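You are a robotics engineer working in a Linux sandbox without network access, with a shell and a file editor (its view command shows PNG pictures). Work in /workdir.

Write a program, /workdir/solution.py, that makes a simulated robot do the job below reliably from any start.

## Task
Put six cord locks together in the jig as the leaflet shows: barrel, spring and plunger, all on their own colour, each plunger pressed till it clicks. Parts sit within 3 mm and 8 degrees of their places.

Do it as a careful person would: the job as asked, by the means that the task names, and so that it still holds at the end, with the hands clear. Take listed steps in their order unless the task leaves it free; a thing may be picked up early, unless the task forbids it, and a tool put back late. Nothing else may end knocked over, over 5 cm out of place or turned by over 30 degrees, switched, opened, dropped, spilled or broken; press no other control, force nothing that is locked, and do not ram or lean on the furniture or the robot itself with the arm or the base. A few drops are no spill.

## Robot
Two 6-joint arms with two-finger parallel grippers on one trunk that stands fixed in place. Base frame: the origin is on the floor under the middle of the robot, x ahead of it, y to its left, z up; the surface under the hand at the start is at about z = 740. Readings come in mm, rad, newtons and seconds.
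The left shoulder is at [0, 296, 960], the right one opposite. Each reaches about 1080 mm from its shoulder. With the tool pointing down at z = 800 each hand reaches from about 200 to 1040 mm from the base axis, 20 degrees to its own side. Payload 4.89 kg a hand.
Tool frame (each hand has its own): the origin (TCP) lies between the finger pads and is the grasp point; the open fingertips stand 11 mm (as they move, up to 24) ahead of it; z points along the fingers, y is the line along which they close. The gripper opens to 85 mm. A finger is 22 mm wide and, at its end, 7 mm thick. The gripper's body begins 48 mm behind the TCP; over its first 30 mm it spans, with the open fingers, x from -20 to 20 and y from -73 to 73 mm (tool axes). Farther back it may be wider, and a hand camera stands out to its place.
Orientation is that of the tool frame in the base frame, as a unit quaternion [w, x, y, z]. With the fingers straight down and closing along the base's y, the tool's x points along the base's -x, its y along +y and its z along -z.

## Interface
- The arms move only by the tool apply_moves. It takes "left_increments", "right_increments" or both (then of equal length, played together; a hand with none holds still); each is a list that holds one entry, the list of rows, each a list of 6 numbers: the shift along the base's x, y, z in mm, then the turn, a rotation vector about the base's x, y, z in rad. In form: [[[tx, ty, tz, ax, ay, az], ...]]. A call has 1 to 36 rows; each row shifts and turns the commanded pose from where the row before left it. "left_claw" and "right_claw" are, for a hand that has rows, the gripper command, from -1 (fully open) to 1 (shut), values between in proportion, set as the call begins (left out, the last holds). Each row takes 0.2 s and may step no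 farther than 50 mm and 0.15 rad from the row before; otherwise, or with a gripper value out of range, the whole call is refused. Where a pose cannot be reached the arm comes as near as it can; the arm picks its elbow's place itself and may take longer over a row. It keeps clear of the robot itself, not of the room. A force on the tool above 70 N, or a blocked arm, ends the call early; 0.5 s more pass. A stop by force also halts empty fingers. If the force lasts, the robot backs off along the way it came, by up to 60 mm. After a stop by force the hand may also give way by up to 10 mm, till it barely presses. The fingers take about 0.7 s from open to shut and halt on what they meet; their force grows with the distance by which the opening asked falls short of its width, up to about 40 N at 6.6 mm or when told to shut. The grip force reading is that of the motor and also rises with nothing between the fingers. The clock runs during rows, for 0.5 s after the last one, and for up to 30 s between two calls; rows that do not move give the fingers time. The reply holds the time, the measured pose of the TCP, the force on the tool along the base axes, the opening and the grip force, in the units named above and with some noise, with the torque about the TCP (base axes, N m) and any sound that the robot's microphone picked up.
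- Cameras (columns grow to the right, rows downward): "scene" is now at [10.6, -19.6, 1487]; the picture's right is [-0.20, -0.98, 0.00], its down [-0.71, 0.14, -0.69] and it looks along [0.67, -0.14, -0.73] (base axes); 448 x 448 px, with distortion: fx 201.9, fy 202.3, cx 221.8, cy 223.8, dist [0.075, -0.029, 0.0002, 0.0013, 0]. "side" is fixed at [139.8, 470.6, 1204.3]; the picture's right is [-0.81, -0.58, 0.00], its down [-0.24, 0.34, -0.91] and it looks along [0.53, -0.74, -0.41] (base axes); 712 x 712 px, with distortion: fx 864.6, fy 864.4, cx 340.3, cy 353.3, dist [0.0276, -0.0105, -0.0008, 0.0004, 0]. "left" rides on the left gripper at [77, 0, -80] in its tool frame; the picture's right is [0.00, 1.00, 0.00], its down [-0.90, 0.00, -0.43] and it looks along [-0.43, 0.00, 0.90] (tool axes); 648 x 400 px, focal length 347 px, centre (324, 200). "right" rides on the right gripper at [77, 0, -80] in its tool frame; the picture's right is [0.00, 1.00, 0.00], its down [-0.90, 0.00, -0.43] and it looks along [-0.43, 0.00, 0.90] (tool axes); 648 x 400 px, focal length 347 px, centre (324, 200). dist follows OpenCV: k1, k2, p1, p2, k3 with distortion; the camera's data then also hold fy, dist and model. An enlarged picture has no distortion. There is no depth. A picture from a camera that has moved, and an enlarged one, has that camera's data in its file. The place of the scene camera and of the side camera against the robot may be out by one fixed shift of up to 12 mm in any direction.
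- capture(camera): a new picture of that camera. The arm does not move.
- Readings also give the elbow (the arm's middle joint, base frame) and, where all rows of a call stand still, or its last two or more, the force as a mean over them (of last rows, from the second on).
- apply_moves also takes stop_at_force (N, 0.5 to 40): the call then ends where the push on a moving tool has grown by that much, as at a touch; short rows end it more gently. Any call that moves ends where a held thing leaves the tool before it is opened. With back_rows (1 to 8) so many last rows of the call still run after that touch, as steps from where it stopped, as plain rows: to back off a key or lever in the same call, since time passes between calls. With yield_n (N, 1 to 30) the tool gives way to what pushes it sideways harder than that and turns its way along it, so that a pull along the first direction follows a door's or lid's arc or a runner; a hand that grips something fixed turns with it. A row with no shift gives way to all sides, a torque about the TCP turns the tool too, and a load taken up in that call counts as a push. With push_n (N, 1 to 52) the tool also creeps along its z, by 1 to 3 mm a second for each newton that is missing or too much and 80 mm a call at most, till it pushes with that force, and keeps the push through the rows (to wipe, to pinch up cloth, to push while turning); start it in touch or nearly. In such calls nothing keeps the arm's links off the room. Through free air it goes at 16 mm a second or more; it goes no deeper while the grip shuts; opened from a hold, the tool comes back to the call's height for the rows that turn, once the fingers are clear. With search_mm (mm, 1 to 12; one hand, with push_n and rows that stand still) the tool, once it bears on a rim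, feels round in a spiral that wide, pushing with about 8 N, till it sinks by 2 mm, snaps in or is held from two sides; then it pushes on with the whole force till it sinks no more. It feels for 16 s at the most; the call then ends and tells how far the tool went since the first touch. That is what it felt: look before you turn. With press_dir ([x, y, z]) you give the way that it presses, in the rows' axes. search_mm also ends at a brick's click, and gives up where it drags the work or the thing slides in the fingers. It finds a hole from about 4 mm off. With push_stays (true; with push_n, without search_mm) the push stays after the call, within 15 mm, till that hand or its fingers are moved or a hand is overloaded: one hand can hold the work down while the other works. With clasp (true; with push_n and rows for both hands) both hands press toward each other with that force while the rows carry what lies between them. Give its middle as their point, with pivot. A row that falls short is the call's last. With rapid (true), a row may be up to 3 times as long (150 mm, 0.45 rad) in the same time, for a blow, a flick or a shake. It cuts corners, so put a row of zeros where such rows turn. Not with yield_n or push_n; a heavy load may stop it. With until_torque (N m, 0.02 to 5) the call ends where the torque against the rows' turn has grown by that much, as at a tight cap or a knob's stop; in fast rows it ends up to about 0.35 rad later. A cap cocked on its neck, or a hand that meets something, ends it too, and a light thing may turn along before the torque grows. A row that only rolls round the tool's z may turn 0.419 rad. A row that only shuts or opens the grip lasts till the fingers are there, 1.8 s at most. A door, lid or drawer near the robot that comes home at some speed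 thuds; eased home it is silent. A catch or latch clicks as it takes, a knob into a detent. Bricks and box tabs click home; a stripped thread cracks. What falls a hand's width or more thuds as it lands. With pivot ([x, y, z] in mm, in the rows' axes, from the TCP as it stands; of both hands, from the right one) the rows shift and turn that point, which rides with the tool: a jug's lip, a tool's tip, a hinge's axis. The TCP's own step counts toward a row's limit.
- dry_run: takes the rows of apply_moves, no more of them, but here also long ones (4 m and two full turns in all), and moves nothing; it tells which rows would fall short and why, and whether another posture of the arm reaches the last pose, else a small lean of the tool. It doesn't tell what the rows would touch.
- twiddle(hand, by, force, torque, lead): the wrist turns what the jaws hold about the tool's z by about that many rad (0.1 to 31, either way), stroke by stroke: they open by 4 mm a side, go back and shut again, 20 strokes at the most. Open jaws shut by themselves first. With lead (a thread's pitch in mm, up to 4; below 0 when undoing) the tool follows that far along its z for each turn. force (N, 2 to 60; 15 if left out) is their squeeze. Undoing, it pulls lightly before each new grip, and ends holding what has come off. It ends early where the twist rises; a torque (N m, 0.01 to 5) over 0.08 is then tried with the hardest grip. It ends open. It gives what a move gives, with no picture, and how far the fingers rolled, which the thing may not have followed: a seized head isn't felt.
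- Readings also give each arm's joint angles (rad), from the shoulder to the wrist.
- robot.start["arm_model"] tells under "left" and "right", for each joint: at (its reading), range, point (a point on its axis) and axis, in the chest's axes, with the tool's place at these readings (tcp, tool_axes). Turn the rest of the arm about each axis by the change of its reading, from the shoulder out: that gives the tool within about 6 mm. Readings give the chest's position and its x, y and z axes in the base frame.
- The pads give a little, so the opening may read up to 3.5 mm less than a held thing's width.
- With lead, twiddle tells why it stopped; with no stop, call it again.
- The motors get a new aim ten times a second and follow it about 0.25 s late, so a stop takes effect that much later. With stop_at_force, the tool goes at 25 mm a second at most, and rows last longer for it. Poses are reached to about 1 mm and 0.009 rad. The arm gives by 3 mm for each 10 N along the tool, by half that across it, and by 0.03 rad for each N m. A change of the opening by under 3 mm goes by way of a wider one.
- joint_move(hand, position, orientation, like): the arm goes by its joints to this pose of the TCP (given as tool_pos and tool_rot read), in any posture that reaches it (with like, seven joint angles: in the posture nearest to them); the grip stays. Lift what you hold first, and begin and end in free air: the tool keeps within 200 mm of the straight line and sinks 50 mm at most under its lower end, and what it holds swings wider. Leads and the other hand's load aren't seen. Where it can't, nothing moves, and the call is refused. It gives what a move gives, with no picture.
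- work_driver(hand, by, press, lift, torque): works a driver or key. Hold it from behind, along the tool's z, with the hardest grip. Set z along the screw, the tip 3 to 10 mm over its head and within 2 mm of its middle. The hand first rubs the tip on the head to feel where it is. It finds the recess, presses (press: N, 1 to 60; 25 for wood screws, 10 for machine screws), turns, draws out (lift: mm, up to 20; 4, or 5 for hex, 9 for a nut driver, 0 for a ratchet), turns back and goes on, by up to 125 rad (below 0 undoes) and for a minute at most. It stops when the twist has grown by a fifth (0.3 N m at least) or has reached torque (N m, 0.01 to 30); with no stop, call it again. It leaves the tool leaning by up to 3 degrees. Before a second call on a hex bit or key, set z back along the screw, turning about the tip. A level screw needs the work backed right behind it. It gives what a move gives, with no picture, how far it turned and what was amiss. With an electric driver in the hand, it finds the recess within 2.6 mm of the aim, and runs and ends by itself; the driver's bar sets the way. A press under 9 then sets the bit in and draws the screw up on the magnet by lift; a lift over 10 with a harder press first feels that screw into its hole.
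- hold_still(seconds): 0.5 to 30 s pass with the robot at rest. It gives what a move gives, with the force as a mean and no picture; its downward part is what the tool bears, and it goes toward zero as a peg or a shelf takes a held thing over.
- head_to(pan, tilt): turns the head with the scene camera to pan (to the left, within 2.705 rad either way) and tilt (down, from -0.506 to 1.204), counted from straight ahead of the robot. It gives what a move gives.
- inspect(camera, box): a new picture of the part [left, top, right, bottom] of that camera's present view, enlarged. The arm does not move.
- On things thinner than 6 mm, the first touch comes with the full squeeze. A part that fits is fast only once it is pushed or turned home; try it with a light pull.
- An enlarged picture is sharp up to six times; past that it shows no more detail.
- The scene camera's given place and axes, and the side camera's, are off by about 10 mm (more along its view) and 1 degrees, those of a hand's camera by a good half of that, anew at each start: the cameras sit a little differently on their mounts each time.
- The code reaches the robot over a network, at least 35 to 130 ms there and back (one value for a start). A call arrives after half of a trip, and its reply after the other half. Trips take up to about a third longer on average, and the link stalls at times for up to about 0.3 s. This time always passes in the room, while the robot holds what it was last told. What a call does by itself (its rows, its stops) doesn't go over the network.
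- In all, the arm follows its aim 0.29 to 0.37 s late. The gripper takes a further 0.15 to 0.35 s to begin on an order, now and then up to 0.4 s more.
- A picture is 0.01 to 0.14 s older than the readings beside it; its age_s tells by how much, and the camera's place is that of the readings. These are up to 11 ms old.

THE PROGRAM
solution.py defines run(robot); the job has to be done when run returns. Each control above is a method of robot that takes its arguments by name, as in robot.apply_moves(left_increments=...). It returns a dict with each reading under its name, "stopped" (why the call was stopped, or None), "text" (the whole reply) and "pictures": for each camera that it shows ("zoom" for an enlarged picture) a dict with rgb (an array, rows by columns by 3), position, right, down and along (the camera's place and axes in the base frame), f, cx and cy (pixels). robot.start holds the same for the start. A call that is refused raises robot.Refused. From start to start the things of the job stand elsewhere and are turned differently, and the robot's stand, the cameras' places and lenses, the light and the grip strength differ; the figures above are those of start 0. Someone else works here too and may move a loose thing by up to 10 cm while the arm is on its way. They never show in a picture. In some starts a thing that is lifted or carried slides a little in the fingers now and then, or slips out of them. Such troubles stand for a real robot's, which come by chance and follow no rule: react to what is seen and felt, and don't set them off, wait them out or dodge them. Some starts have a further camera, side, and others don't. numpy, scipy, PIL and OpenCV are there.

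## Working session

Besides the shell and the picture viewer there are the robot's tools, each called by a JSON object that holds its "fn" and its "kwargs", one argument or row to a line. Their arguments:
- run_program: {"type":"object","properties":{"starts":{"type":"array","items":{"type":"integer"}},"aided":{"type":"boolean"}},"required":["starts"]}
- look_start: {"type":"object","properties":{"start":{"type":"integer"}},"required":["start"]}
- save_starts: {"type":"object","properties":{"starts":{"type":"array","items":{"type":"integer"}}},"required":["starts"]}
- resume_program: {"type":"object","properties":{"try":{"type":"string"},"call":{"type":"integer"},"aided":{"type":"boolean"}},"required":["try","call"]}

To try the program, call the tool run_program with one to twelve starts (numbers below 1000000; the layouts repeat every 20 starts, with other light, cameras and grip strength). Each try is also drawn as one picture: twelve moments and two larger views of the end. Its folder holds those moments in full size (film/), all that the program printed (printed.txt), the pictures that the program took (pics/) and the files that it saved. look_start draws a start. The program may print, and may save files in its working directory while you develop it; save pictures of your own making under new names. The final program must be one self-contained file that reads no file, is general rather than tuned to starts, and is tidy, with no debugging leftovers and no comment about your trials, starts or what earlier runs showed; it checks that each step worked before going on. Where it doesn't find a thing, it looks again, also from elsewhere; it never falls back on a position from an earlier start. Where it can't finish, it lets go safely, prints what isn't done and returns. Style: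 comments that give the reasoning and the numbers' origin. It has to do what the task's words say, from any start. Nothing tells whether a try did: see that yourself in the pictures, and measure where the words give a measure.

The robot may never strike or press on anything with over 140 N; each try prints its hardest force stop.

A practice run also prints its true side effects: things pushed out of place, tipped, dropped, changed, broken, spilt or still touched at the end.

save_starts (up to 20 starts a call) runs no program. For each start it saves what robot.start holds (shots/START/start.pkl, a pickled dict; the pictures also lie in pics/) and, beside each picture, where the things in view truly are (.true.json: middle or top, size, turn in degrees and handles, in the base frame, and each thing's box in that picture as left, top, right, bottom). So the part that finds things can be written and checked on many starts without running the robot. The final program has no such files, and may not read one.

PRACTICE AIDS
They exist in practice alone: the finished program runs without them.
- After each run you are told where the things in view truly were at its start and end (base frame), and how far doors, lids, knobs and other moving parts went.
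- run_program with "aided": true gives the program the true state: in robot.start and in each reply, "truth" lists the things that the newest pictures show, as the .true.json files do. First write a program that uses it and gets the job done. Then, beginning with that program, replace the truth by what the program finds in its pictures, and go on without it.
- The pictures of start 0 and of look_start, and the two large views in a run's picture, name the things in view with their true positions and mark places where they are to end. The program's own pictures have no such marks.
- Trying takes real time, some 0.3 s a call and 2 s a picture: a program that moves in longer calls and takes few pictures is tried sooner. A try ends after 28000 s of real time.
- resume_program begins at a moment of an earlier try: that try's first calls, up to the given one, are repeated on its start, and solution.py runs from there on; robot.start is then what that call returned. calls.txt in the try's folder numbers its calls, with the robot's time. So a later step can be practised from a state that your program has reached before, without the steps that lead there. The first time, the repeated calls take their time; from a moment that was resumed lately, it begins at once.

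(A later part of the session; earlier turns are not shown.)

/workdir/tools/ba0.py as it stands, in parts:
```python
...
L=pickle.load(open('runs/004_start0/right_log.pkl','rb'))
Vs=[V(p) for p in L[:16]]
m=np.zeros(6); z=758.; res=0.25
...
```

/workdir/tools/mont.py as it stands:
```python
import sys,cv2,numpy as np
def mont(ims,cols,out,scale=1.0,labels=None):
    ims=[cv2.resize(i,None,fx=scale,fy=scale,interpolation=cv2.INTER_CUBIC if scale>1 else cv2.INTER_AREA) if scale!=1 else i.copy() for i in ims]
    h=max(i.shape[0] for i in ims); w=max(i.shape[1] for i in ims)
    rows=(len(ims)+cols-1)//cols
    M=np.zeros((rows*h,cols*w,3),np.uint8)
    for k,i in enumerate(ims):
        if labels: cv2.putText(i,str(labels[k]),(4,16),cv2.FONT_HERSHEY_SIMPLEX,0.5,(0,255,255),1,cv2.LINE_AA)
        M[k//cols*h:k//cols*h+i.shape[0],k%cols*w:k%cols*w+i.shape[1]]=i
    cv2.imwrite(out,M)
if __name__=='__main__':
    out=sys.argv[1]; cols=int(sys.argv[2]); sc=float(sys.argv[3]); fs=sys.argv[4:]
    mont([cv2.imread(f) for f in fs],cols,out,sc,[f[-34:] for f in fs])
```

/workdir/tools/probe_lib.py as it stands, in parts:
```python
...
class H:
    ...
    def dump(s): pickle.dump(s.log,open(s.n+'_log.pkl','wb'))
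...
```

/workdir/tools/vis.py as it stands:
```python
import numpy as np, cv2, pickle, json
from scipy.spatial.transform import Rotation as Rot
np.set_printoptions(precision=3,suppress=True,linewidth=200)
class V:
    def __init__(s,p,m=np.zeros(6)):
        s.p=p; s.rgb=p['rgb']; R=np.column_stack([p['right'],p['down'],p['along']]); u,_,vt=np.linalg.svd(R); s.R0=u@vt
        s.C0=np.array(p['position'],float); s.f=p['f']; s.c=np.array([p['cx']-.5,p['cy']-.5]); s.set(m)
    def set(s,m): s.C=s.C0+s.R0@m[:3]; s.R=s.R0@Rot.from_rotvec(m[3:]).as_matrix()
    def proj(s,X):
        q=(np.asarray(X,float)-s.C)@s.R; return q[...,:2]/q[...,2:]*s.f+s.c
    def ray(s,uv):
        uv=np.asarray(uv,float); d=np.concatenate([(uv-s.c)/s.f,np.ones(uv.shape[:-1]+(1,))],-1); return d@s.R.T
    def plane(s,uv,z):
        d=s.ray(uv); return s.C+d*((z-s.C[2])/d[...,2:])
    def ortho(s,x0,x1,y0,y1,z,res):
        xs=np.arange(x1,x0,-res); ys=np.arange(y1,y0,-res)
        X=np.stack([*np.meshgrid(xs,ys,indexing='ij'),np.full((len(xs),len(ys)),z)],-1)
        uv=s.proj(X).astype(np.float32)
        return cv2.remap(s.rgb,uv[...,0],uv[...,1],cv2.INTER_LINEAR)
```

```bash
cd /workdir; grep -E "^(touch|hold|fine|grip|heard|stop)" runs/005_start0/printed.txt | cut -c1-160 | head -50; python3 - <<'E'
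import sys; sys.path.insert(0,'tools')
from vis import *
from mont import mont
L=pickle.load(open('runs/005_start0/right_log.pkl','rb'))
ims=[p['rgb'][:,:,::-1] for p in L]
ims=[cv2.resize(i,(400,400)) if i.shape[0]>400 else i for i in ims]
mont(ims,4,'tmp/m1.png',0.7,list(range(30)))
E
```

```text
grip right t 7.8 cmd [ 560. -520.  768.] err [ 1.4  0.5 48.2] rot [4.24 1.41 0.  ] F [-0.8, 0.7, 0.6] w 85.5 g 0.0  []
touch [ 561.7 -519.4  798.7] [0.2, 1.1, 0.8] None 85.5
hold right t 17.0 cmd [ 560. -520.  750.] err [ 1.7  0.6 48.7] rot [4.24 1.41 0.  ] F [-0.4, 0.1, 0.1] w 85.5 g 0.0  []
grip right t 19.4 cmd [ 560. -520.  768.] err [-0.1  0.5  5.2] rot [4.24 7.07 0.  ] F [0.1, 0.0, -0.2] w 61.1 g 0.1  []
touch [ 559.9 -519.2  758.8] [-0.9, -0.2, 0.5] stopped in row 33 (right hand): the force on the tool changed by as much as was asked; the commanded pose now lie
hold right t 28.0 cmd [ 560. -520.  750.] err [-0.1  0.8  8.8] rot [4.24 7.07 0.  ] F [0.6, -0.3, 0.4] w 61.1 g 0.1  []
grip right t 30.2 cmd [ 560. -520.  768.] err [ 0.6 -0.4  0.4] rot [ 4.24 -1.41  0.  ] F [-0.1, -0.4, 0.2] w 43.3 g 0.0  []
touch [ 559.7 -520.1  762. ] [-0.1, -0.1, 0.6] stopped in row 15 (right hand): the force on the tool changed by as much as was asked; the commanded pose now lie
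hold right t 35.0 cmd [ 560. -520.  750.] err [-0.3 -0.1 12. ] rot [ 4.24 -1.41  0.  ] F [0.4, 0.4, 0.8] w 43.3 g 0.2  []
grip right t 37.3 cmd [ 560. -520.  768.] err [-0.3  0.   0.6] rot [-5.66  0.    0.  ] F [0.2, 0.4, -0.4] w 30.6 g 0.0  []
touch [ 560.3 -520.1  763.6] [-0.5, -0.9, 0.6] stopped in row 12 (right hand): the force on the tool changed by as much as was asked; the commanded pose now lie
hold right t 41.5 cmd [ 560. -520.  750.] err [ 0.4 -0.1 13.6] rot [-5.66  0.    0.  ] F [1.0, -0.8, 0.2] w 30.1 g 0.1  []
grip right t 43.8 cmd [ 560. -520.  768.] err [ 0.5 -0.1  0.8] rot [ 4.24 -1.41  0.  ] F [-0.1, 0.5, -0.1] w 20.4 g 0.0  []
touch [ 559.6 -520.3  764.2] [-0.2, -0.1, -0.7] stopped in row 12 (right hand): the force on the tool changed by as much as was asked; the commanded pose now li
hold right t 48.0 cmd [ 560. -520.  750.] err [-0.3 -0.2 14.3] rot [ 4.24 -1.41  0.  ] F [0.0, -0.1, 0.2] w 20.4 g 0.1  []
grip right t 50.2 cmd [ 560. -520.  768.] err [ 0.5 -0.5 -0.6] rot [-5.66  0.    0.  ] F [-0.3, 0.0, -0.1] w 10.4 g 0.0  []
touch [ 559.6 -518.8  764.2] [-0.3, 0.4, 0.2] stopped in row 9 (right hand): the force on the tool changed by as much as was asked; the commanded pose now lies 
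hold right t 53.8 cmd [ 560. -520.  750.] err [-0.4  1.2 14.2] rot [-5.66  0.    0.  ] F [-0.3, -0.1, 0.9] w 10.4 g 0.1  []
grip right t 55.9 cmd [ 560. -520.  768.] err [ 0.2 -0.1  0.5] rot [ 2.83 -2.83  0.  ] F [-0.3, -0.2, -0.5] w 0.0 g 29.6  []
touch [ 560.4 -520.5  763.8] [0.0, -0.1, -0.5] stopped in row 11 (right hand): the force on the tool changed by as much as was asked; the commanded pose now lie
hold right t 59.9 cmd [ 560. -520.  750.] err [ 0.3 -0.4 13.7] rot [ 2.83 -0.    2.83] F [0.7, 0.2, 1.9] w 0.0 g 29.3  []
stops so far: 2
grip right t 62.5 cmd [ 560. -520.  850.] err [  0.7   0.  -63.2] rot [ 2.83 -0.    2.83] F [0.1, -0.2, 0.1] w 36.9 g 0.0  []
fine2 right t 69.0 cmd [ 533. -212.  785.] err [ 0.   0.1 -0.2] rot [-0.27 -2.82  2.22] F [0.6, 0.2, 0.0] w 36.9 g 0.1  []
grip right t 70.5 cmd [ 533. -212.  785.] err [ 0.   0.1 -0.2] rot [-0.27 -2.82 -4.96] F [0.7, 0.1, 0.3] w 19.9 g 39.6  []
fine3 right t 80.0 cmd [ 719. -178.  804.] err [ 0.3 -0.9  0.9] rot [-5.64  5.68  6.98] F [0.1, 0.4, 0.5] w 19.9 g 39.6  []
touch [ 719.4 -177.9  791. ] [-0.3, 0.1, 0.7] stopped in row 36 (right hand): the force on the tool changed by as much as was asked; the commanded pose now lies
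stops so far: 3
stopped in row 36 (right hand): the force on the tool changed by as much as was asked; the commanded pose now lies on the row's line, as far along as the tool g
hold right t 89.6 cmd [ 719. -178.  786.] err [0.4 0.1 5. ] rot [-5.64  5.68  4.15] F [0.1, -0.5, 0.3] w 19.9 g 39.8  []
grip right t 91.1 cmd [ 719. -178.  786.] err [-0.4  0.2  4.9] rot [-7.08 -4.22  5.57] F [0.1, 0.5, 0.1] w 30.7 g 0.1  []
grip right t 93.9 cmd [ 719. -178.  850.] err [ 1.2 -1.2  0.3] rot [ 4.27  7.06 -4.33] F [0.4, -0.3, -0.7] w 23.0 g 0.1  []
fine3 right t 103.1 cmd [ 563. -320.  776.] err [0.5 0.1 0.5] rot [-2.  0.  6.] F [0.2, -0.9, 0.4] w 23.0 g 0.0  []
grip right t 104.5 cmd [ 563. -320.  776.] err [0.5 0.1 0.5] rot [-2.  0.  6.] F [0.4, 0.7, -0.4] w 9.4 g 28.7  []
fine3 right t 115.1 cmd [ 719. -178.  822.] err [0.9 0.  0.2] rot [ 0.    0.   -1.51] F [0.8, -0.3, -0.5] w 9.4 g 28.7  []
touch [ 720.5 -178.5  806.9] [-0.4, 0.1, 0.6] None 9.4
grip right t 123.7 cmd [ 719. -178.  807.] err [ 1.3 -0.3  0.1] rot [-2.86 -8.48 -1.51] F [0.3, 0.2, -0.5] w 15.8 g 0.0  []
stops so far: 3
grip right t 127.8 cmd [ 719. -108.  830.] err [-0.9 -0.3 -0.3] rot [-2.82  2.84 -0.09] F [0.5, -0.8, 0.2] w 33.9 g 0.1  []
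fine3 right t 137.7 cmd [ 527. -417.  784.] err [0.4 0.  0.1] rot [ 5.95  0.73 -3.82] F [-0.1, 0.5, 0.3] w 33.9 g 0.0  []
grip right t 139.2 cmd [ 527. -417.  784.] err [ 0.3  0.3 -0.7] rot [ 2.72 -5.71 -3.82] F [-0.4, -0.1, 0.2] w 16.8 g 39.6  []
fine3 right t 149.2 cmd [ 719. -178.  828.] err [-0.1 -0.3  0.8] rot [0.01 2.83 1.32] F [-0.6, 0.7, 0.0] w 16.8 g 40.1  []
touch [ 718.3 -177.9  827.7] [0.0, 0.2, 0.7] None 16.8
touch [ 719.3 -177.9  825.8] [0.1, -0.2, 0.7] None 16.8
touch [ 719.3 -178.1  824. ] [-0.1, -0.1, 0.1] None 16.8
touch [ 719.3 -178.   821.8] [-0.4, -0.2, -0.3] None 16.8
touch [ 719.7 -177.2  819.8] [0.7, 0.5, 0.0] None 16.8
touch [ 718.2 -178.   817.7] [-0.6, -0.2, 0.9] None 16.8
touch [ 718.6 -177.8  814.2] [0.0, -0.3, -0.5] None 16.8
touch [ 719.5 -177.8  813.4] [0.2, -0.7, 0.6] None 16.8
```

View /workdir/tmp/m1.png

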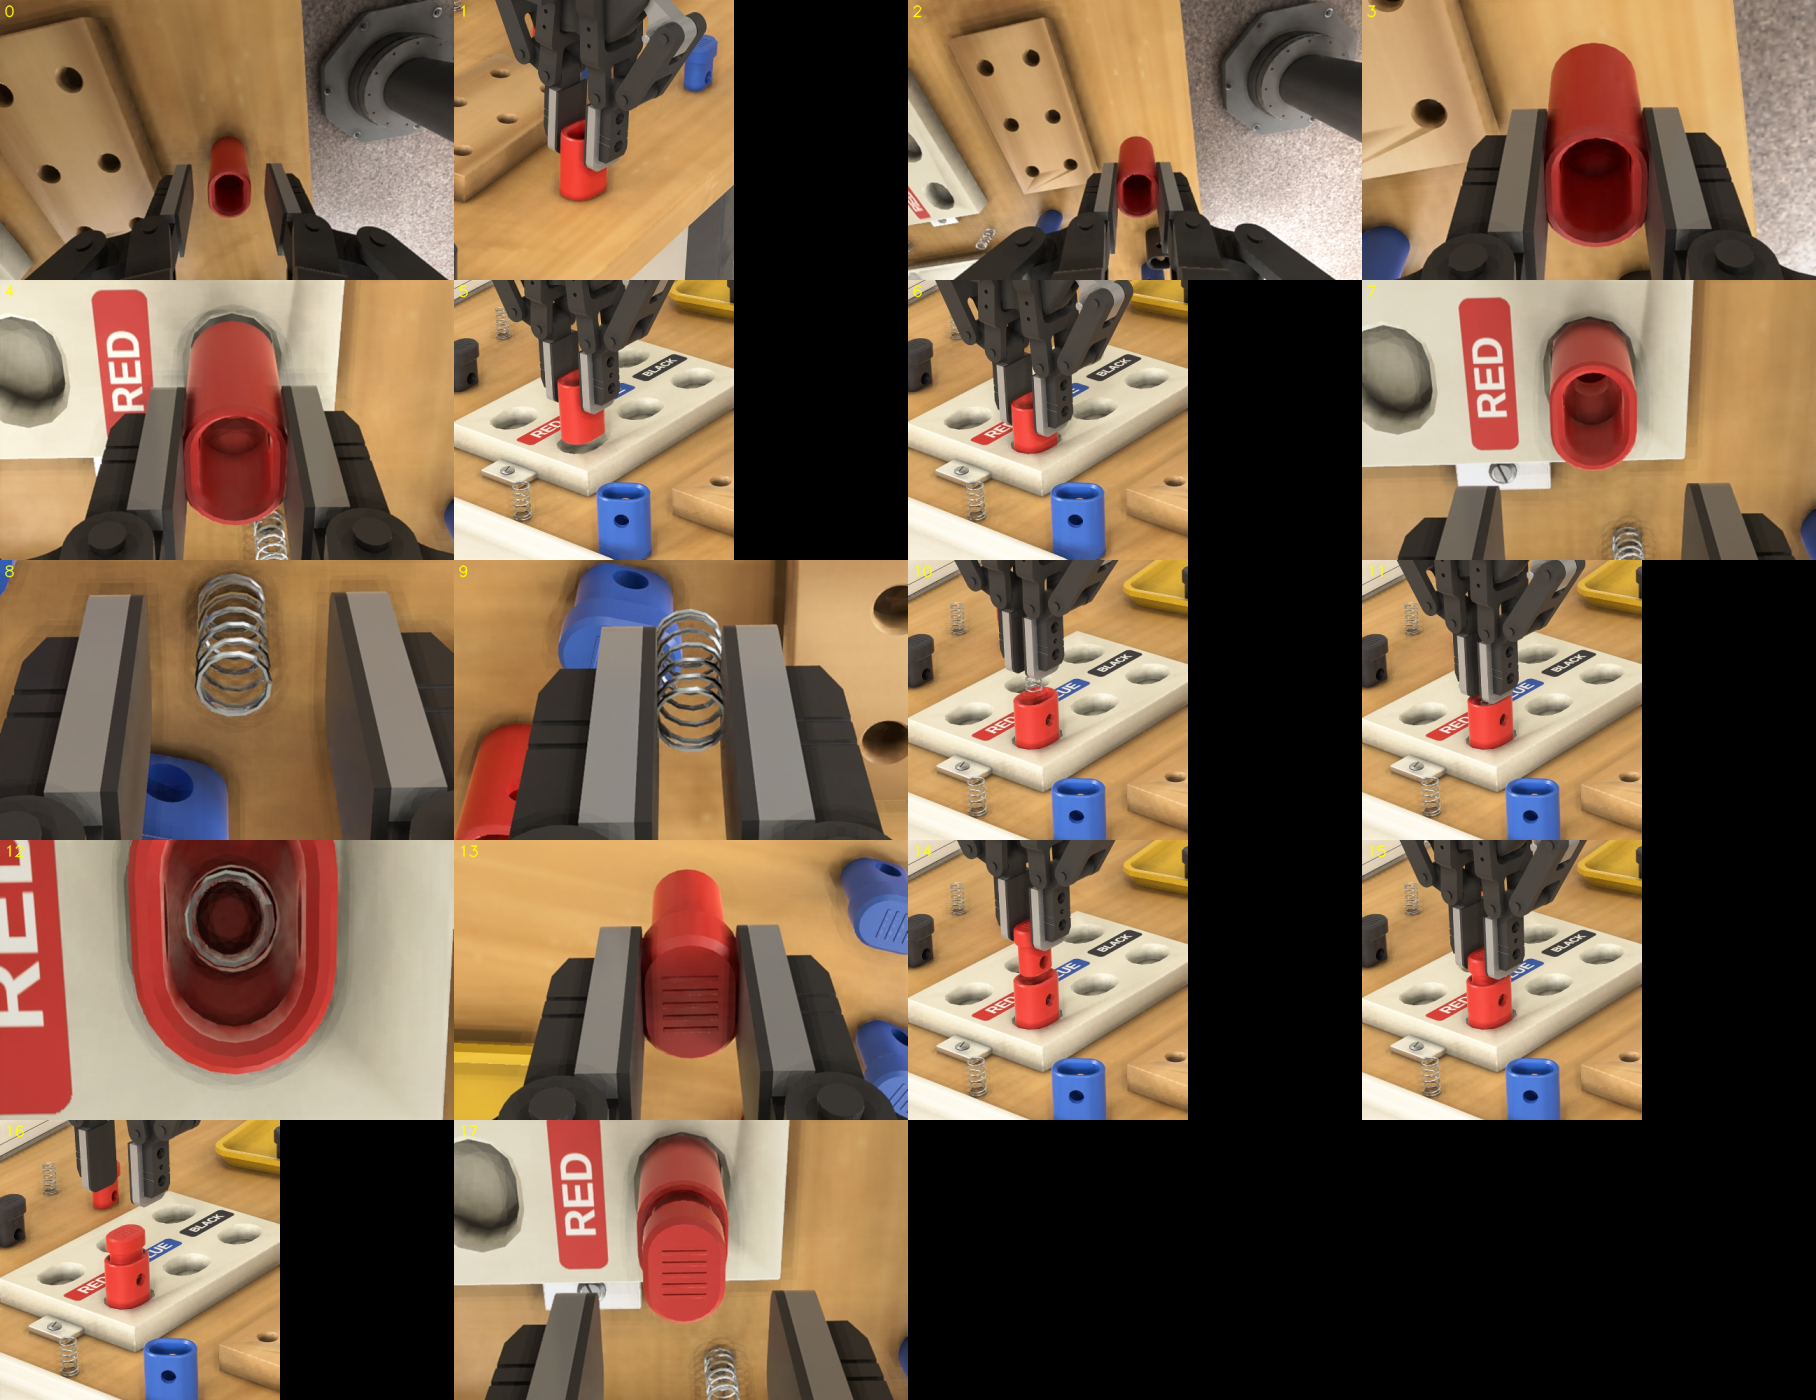

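```bash
cd /workdir; head -6 runs/005_start0/printed.txt | cut -c1-500; grep -n -B3 -A3 "t 62.5" runs/005_start0/printed.txt | cut -c1-500; grep -m1 "^stopped in" runs/005_start0/printed.txt; head -8 runs/005_start0/calls.txt; grep -E "^(go|fine)" runs/005_start0/printed.txt | cut -c1-90 | sed -n 8,30p
```

```text
go left t 2.5 cmd [ 500.  350. 1050.] err [-1.7 -2.7 -1.3] rot [-4. -2.  0.] F [-0.3, 0.3, 1.2] w 85.2 g 0.0  []
go right t 5.7 cmd [ 560. -520.  850.] err [-0.6 -0.4 -0.3] rot [-2.83  5.66  0.  ] F [-0.6, 0.0, 0.1] w 85.5 g 0.1  []
go right t 6.9 cmd [ 560. -520.  768.] err [ 1.4  0.7 48.4] rot [4.24 1.41 0.  ] F [0.0, -0.1, 0.3] w 85.5 g 0.0 stopped in row 3 (right hand): the arm was blocked; the commanded pose is now the measured one []
grip right t 7.8 cmd [ 560. -520.  768.] err [ 1.4  0.5 48.2] rot [4.24 1.41 0.  ] F [-0.8, 0.7, 0.6] w 85.5 g 0.0  []
touch [ 561.7 -519.4  798.7] [0.2, 1.1, 0.8] None 85.5
hold right t 17.0 cmd [ 560. -520.  750.] err [ 1.7  0.6 48.7] rot [4.24 1.41 0.  ] F [-0.4, 0.1, 0.1] w 85.5 g 0.0  []
53-head pan, tilt: [-0.201, 0.813]
54-stops so far: 2
55-go right t 61.0 cmd [ 560. -520.  850.] err [  0.2   0.  -64. ] rot [ 2.83 -0.    0.  ] F [0.2, 0.8, -0.6] w 0.0 g 29.7 stopped in row 3 (right hand): the arm was blocked; the commanded pose is now the measured one []
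56:grip right t 62.5 cmd [ 560. -520.  850.] err [  0.7   0.  -63.2] rot [ 2.83 -0.    2.83] F [0.1, -0.2, 0.1] w 36.9 g 0.0  []
57-go right t 64.9 cmd [ 533. -212.  850.] err [ 0.7 -0.9  0.7] rot [-4.36 -1.   -7.77] F [0.0, 0.3, -0.5] w 36.9 g 0.1  []
58-go right t 66.0 cmd [ 533. -212.  810.] err [-1.   1.3 -1.2] rot [-0.27 -2.82  2.22] F [-0.5, 0.3, 0.2] w 36.9 g 0.1  []
59-fine2 right t 69.0 cmd [ 533. -212.  785.] err [ 0.   0.1 -0.2] rot [-0.27 -2.82  2.22] F [0.6, 0.2, 0.0] w 36.9 g 0.1  []
stopped in row 36 (right hand): the force on the tool changed by as much as was asked; the commanded pose now lies on the row's line, as far along as the tool got
1 2.5 s apply_moves
2 5.7 s apply_moves
3 6.9 s apply_moves
4 7.8 s apply_moves
5 15.7 s apply_moves
6 17.0 s hold_still
7 18.1 s apply_moves
8 19.4 s apply_moves
go right t 48.9 cmd [ 560. -520.  768.] err [ 0.5 -0.7 -0.9] rot [-5.66  0.    0.  ] F [0.
go right t 54.7 cmd [ 560. -520.  768.] err [ 0.2 -0.1  0.5] rot [ 2.83 -2.83  0.  ] F [0.
go right t 61.0 cmd [ 560. -520.  850.] err [  0.2   0.  -64. ] rot [ 2.83 -0.    0.  ] F 
go right t 64.9 cmd [ 533. -212.  850.] err [ 0.7 -0.9  0.7] rot [-4.36 -1.   -7.77] F [0.
go right t 66.0 cmd [ 533. -212.  810.] err [-1.   1.3 -1.2] rot [-0.27 -2.82  2.22] F [-0
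fine2 right t 69.0 cmd [ 533. -212.  785.] err [ 0.   0.1 -0.2] rot [-0.27 -2.82  2.22] F 
go right t 72.0 cmd [ 533. -212.  850.] err [-0.8  1.3  2.1] rot [-0.27 -2.82  2.22] F [-0
go right t 74.1 cmd [ 719. -178.  850.] err [-0.5 -2.3 -3.1] rot [ 2.85  5.65 -1.51] F [-0
go right t 75.1 cmd [ 719. -178.  812.] err [-0.2  1.1  1.5] rot [ 2.81 -5.67  6.98] F [0.
fine3 right t 80.0 cmd [ 719. -178.  804.] err [ 0.3 -0.9  0.9] rot [-5.64  5.68  6.98] F 
go right t 92.4 cmd [ 719. -178.  850.] err [ 1.2 -1.2  0.4] rot [ 4.27  7.06 -4.33] F [0.
go right t 97.0 cmd [ 563. -320.  850.] err [-1.7  1.6 -0. ] rot [-2. -4.  2.] F [-0.6, 0.
go right t 98.2 cmd [ 563. -320.  800.] err [ 0.9  0.6 -0.1] rot [0. 6. 4.] F [-0.1, 0.0, 
fine3 right t 103.1 cmd [ 563. -320.  776.] err [0.5 0.1 0.5] rot [-2.  0.  6.] F [0.2, -0
go right t 105.9 cmd [ 563. -320.  850.] err [ 0.2  1.6 -0.1] rot [-2.  0. -4.] F [0.3, -0
go right t 109.3 cmd [ 719. -178.  850.] err [ 0.1 -1.4  0.5] rot [ 1.43  4.24 -0.09] F [0
go right t 110.2 cmd [ 719. -178.  830.] err [-1.3 -0.6 -0.4] rot [ 0.   -0.   -1.51] F [0
fine3 right t 115.1 cmd [ 719. -178.  822.] err [0.9 0.  0.2] rot [ 0.    0.   -1.51] F [0
go right t 125.0 cmd [ 719. -178.  850.] err [0.2 1.  0.9] rot [-0.01 -2.83 -1.51] F [-0.2
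go right t 126.3 cmd [ 719. -108.  830.] err [-0.9 -0.3 -0.2] rot [-2.82  2.84  1.32] F [-
go right t 128.8 cmd [ 719. -108.  850.] err [0.3 0.5 0.4] rot [-2.82  2.84 -0.09] F [-0.3
go right t 131.7 cmd [ 527. -417.  850.] err [-1.1 -0.9 -0.5] rot [ 4.46 -3.48  6.35] F [-
go right t 132.8 cmd [ 527. -417.  800.] err [1.3 1.  0. ] rot [-6.2   1.25 -1.84] F [-0.9
```

```bash
cd /workdir; ls runs/005_start0/film; sed -n 30,54p runs/005_start0/printed.txt | grep -E "right_(joint|elbow|tool_pos)"; python3 tools/mont.py tmp/m1.png 2 1 runs/005_start0/film/0[1-4]*.png
```

```text
00_0s.png
01_16s.png
02_34s.png
03_53s.png
04_65s.png
05_76s.png
06_94s.png
07_106s.png
08_122s.png
09_144s.png
10_162s.png
11_172s.png
right_tool_pos: [560.3, -520.4, 763.7]
right_joint angles: [-0.466, 0.459, 0.0, 2.135, 2.594, 1.567, -2.039]
right_elbow: [231.4, -500.2, 1341.2]
```

View /workdir/runs/005_start0/film.png

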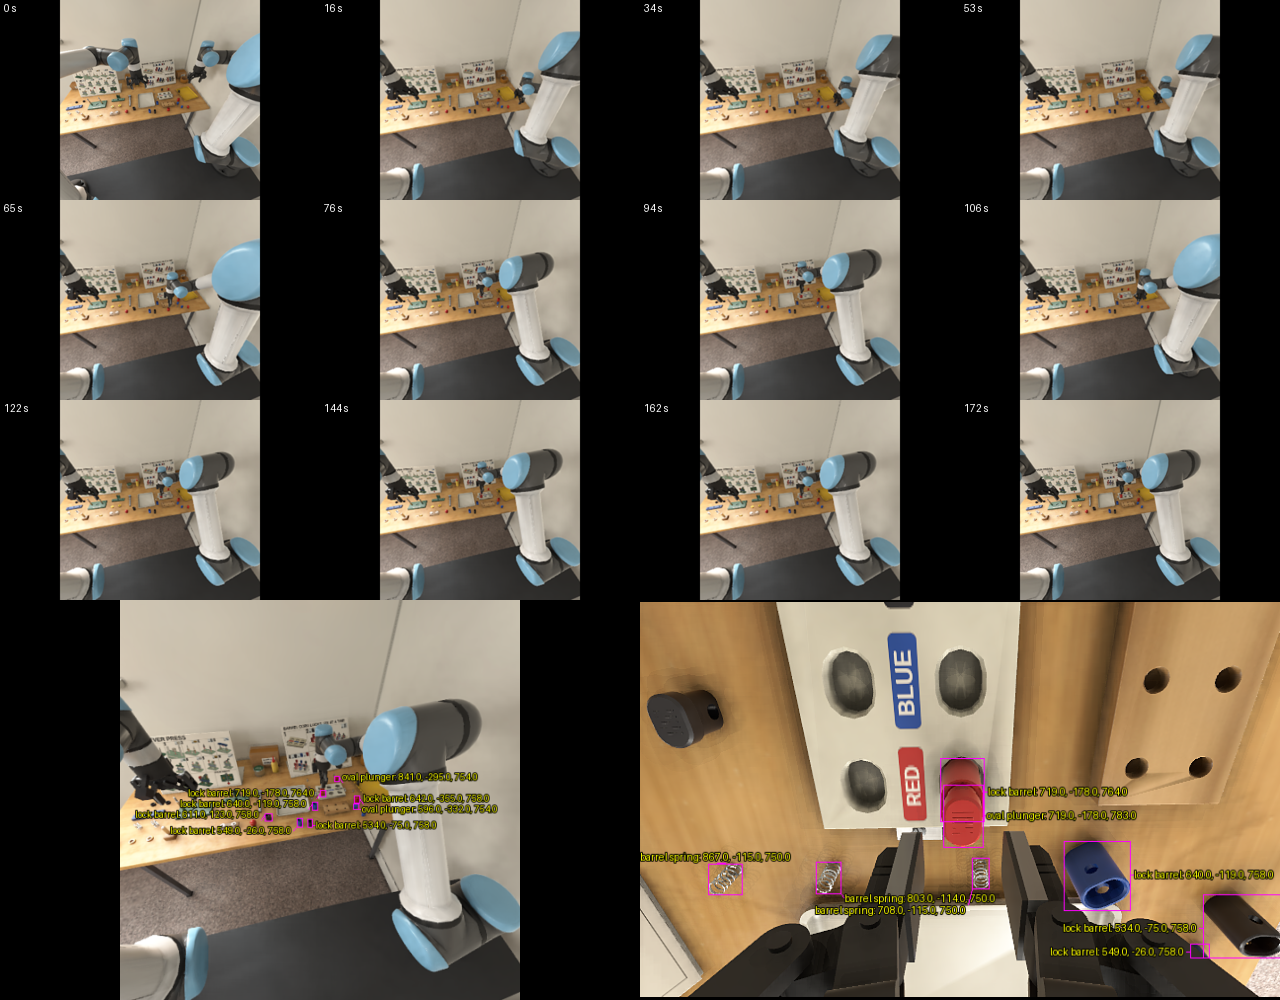

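```bash
cd /workdir
cat > tools/lay.py <<'E'
import sys; sys.path.insert(0,'tools')
from vis import *
from mont import mont
def undist(p):
    if 'dist' not in p: return p
    K=np.array([[p['f'],0,p['cx']-.5],[0,p['fy'],p['cy']-.5],[0,0,1]]); K2=K.copy(); K2[1,1]=p['f']
    q=dict(p); q['rgb']=cv2.undistort(p['rgb'],K,np.array(p['dist'],float),None,K2); return q
def templ(yaw,res=2.):
    g=np.arange(-100,100.1,res); X,Y=np.meshgrid(-g,-g,indexing='ij'); c,s=np.cos(yaw),np.sin(yaw)
    u=c*X+s*Y; v=-s*X+c*Y
    T=((abs(u)<52)&(abs(v)<78)).astype(np.float32)
    for k in (-52,0,52):
        T[(abs(u)<6.3)&(abs(v-k)<21)]=0.3
        for j in (-26,26): T[np.hypot(u-j,np.maximum(abs(v-k)-4,0))<11]=0.3
    return cv2.GaussianBlur(T,(0,0),1),((abs(u)<56)&(abs(v)<82)).astype(np.float32)
out={}
for s in range(20):
    st=pickle.load(open(f'shots/{s}/start.pkl','rb')); res=[]
    for c in ('right','left','side'):
        v=V(undist(st['pictures'][c])); O=v.ortho(200,1000,-600,100,756,2.).min(2).astype(np.float32); best=(0,)
        for yaw in np.radians(np.arange(-30,31,1.5)):
            T,M=templ(yaw); cc=np.nan_to_num(cv2.matchTemplate(O,T,cv2.TM_CCOEFF_NORMED,mask=M),posinf=0,neginf=0); cc[cc>1]=0; a,b=np.unravel_index(cc.argmax(),cc.shape)
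            if cc.max()>best[0]: best=(cc.max(),1000-(a+50)*2,100-(b+50)*2,np.degrees(yaw))
        res.append(best)
    b=max(res,key=lambda r:r[0]); out[s]=b[1:]; print(s,np.round(res,2).tolist())
pickle.dump(out,open('tmp/jigs.pkl','wb'))
ims=[]
for s in range(20):
    st=pickle.load(open(f'shots/{s}/start.pkl','rb')); x,y,a=out[s]; a=np.radians(a)
    U,W=np.meshgrid(np.arange(330,-310,-2.5),np.arange(520,-520,-2.5),indexing='ij')
    X=np.stack([x+np.cos(a)*U-np.sin(a)*W,y+np.sin(a)*U+np.cos(a)*W,740+0*U],-1); o=0
    for c in ('side','left','right'):
        v=V(undist(st['pictures'][c])); uv=v.proj(X).astype(np.float32); im=v.rgb.copy()
        if c!='side': im[255:,:215]=0; im[255:,440:]=0
        i=cv2.remap(im,uv[...,0],uv[...,1],cv2.INTER_NEAREST); o=np.where((i.sum(2)>0)[...,None],i,o)
    o=o.astype(np.uint8)[:,:,::-1].copy()
    for t in json.load(open(f'shots/{s}/pics/000_scene.true.json'))['things']:
        d=np.array(t['centre'][:2])-(x,y); u=np.cos(a)*d[0]+np.sin(a)*d[1]; w=-np.sin(a)*d[0]+np.cos(a)*d[1]
        cv2.circle(o,(int((520-w)/2.5),int((330-u)/2.5)),4,(0,255,0),1)
    cv2.line(o,(int(925/2.5),0),(int(925/2.5),300),(255,0,255),1)
    ims.append(o)
mont(ims,4,'tmp/m1.png',1.1,list(range(20)))
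E
python3 tools/lay.py
```

```text
0 [[0.65, 734.0, -234.0, 1.5], [0.75, 760.0, -226.0, 1.5], [0.67, 752.0, -226.0, 1.5]]
1 [[0.78, 746.0, -238.0, 0.0], [0.25, 742.0, -126.0, -1.5], [0.81, 742.0, -220.0, 1.5]]
2 [[0.75, 688.0, -234.0, 0.0], [0.62, 698.0, -240.0, -1.5], [0.79, 696.0, -228.0, -1.5]]
3 [[0.81, 646.0, -184.0, 0.0], [0.5, 644.0, -140.0, 1.5], [0.77, 628.0, -184.0, -1.5]]
4 [[0.8, 644.0, -170.0, -1.5], [0.54, 636.0, -124.0, 1.5], [0.77, 654.0, -176.0, 1.5]]
5 [[0.32, 716.0, -402.0, 0.0], [0.75, 644.0, -182.0, 1.5], [0.71, 644.0, -190.0, -1.5]]
6 [[0.39, 752.0, -274.0, -1.5], [0.38, 768.0, -84.0, -3.0], [0.75, 744.0, -286.0, 1.5]]
7 [[0.83, 600.0, -236.0, 0.0], [0.42, 634.0, -22.0, 0.0], [0.73, 584.0, -228.0, 1.5]]
8 [[0.69, 642.0, -170.0, 1.5], [0.75, 640.0, -178.0, -1.5], [0.72, 648.0, -178.0, 1.5]]
9 [[0.74, 748.0, -174.0, 1.5], [0.56, 742.0, -182.0, 1.5], [0.78, 752.0, -182.0, 1.5]]
10 [[0.43, 736.0, -278.0, 0.0], [0.39, 780.0, -14.0, 0.0], [0.83, 754.0, -232.0, 1.5]]
11 [[0.79, 452.0, -228.0, -1.5], [0.44, 886.0, -74.0, -19.5], [0.8, 446.0, -216.0, 1.5]]
12 [[0.54, 740.0, -290.0, 0.0], [0.56, 740.0, -262.0, 0.0], [0.56, 766.0, -304.0, -1.5]]
13 [[0.76, 686.0, -176.0, -1.5], [0.3, 702.0, -134.0, 1.5], [0.77, 688.0, -194.0, -1.5]]
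14 [[0.78, 646.0, -280.0, 1.5], [0.4, 596.0, -54.0, 1.5], [0.76, 638.0, -288.0, -1.5]]
15 [[0.43, 754.0, -218.0, 1.5], [0.7, 752.0, -180.0, 1.5], [0.78, 740.0, -178.0, -1.5]]
16 [[0.81, 692.0, -184.0, 0.0], [0.48, 694.0, -142.0, 1.5], [0.67, 700.0, -178.0, 1.5]]
17 [[0.82, 696.0, -282.0, -1.5], [0.5, 684.0, -218.0, 0.0], [0.66, 684.0, -294.0, -1.5]]
18 [[0.51, 650.0, -274.0, 1.5], [0.78, 640.0, -274.0, 0.0], [0.76, 640.0, -292.0, -1.5]]
19 [[0.45, 752.0, -328.0, 1.5], [0.37, 786.0, -76.0, 0.0], [0.72, 750.0, -286.0, 1.5]]
```

View /workdir/tmp/m1.png

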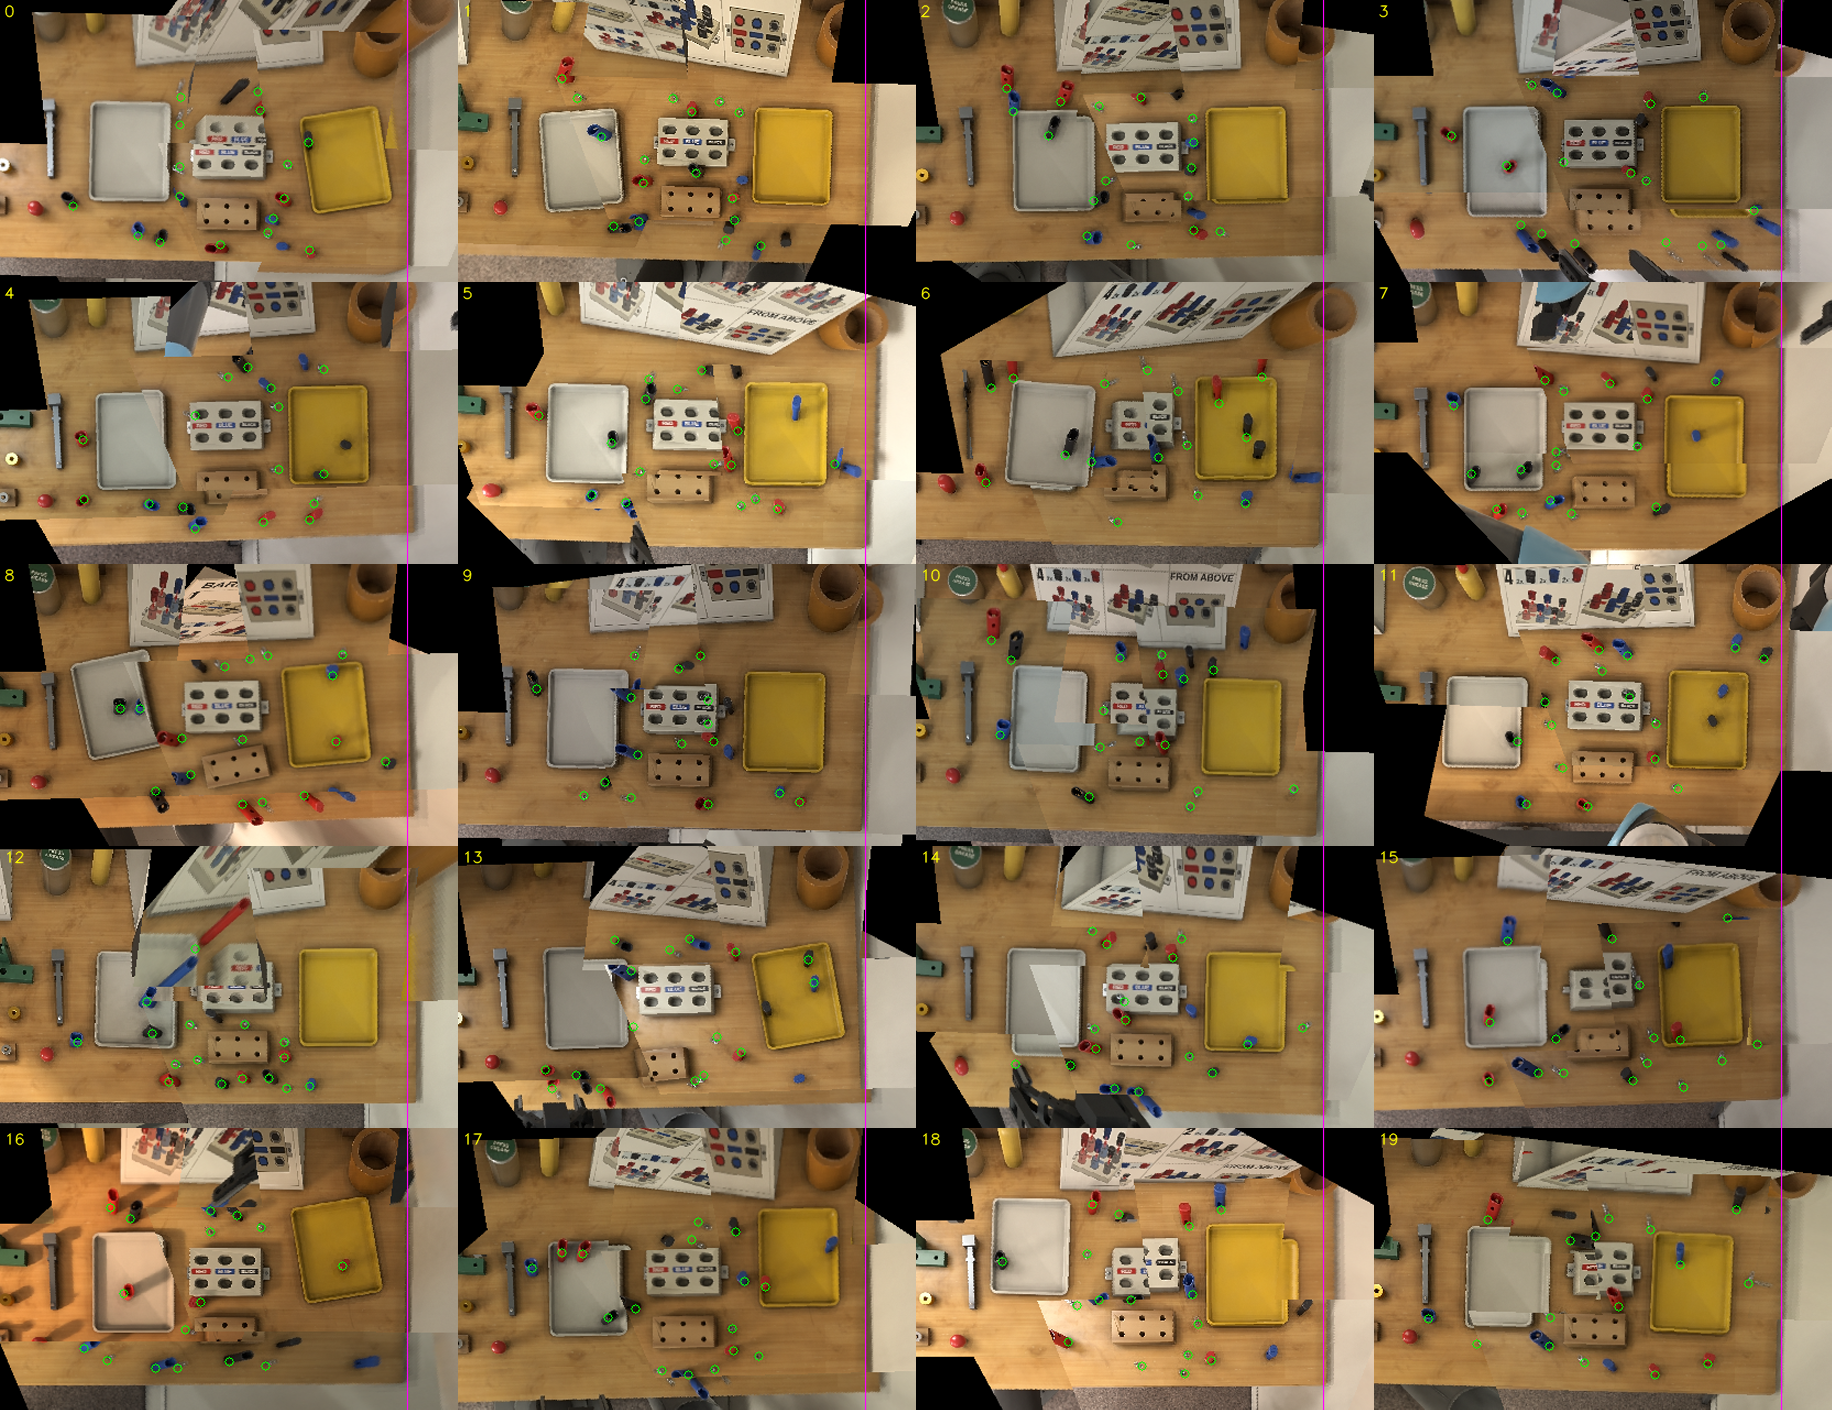

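```bash
cd /workdir
sed -e 's/^Vs=\[V(p) for p in L\[:16\]\]/for p in L: p["position"]=p["tool"][0]+np.column_stack([p["right"],p["down"],p["along"]])@np.array([0,-0.9026*77+0.4305*80,-0.4305*77-0.9026*80])\nVs=[V(p) for p in L[:16]]/' -e 's/m0.npy/m0b.npy/' tools/ba0.py > tmp/ba1.py; python3 tmp/ba1.py | sed -n 4,30p; df -h /workdir | tail -1
```

```text
75 [-1.772  4.929  1.945] [-0.273  0.463  0.413] 756.2471246066381 rms 0.09279652412844788 [0.108 0.14  0.485 0.    0.001 0.003 0.063]
0 [0.052 0.188]
1 [-0.123 -0.09 ]
2 [-0.078 -0.018]
3 [0.034 0.116]
4 [-0.029 -0.064]
5 [-0.001 -0.031]
6 [0.062 0.066]
7 [ 0.06  -0.174]
8 [-0.004 -0.033]
9 [-0.133  0.054]
10 [ 0.117 -0.035]
11 [ 0.044 -0.008]
12 [-0.04  -0.032]
13 [-0.151 -0.116]
14 [0.109 0.052]
15 [0.093 0.084]
/dev/vda        252G  1.6G   80G   2% /
```

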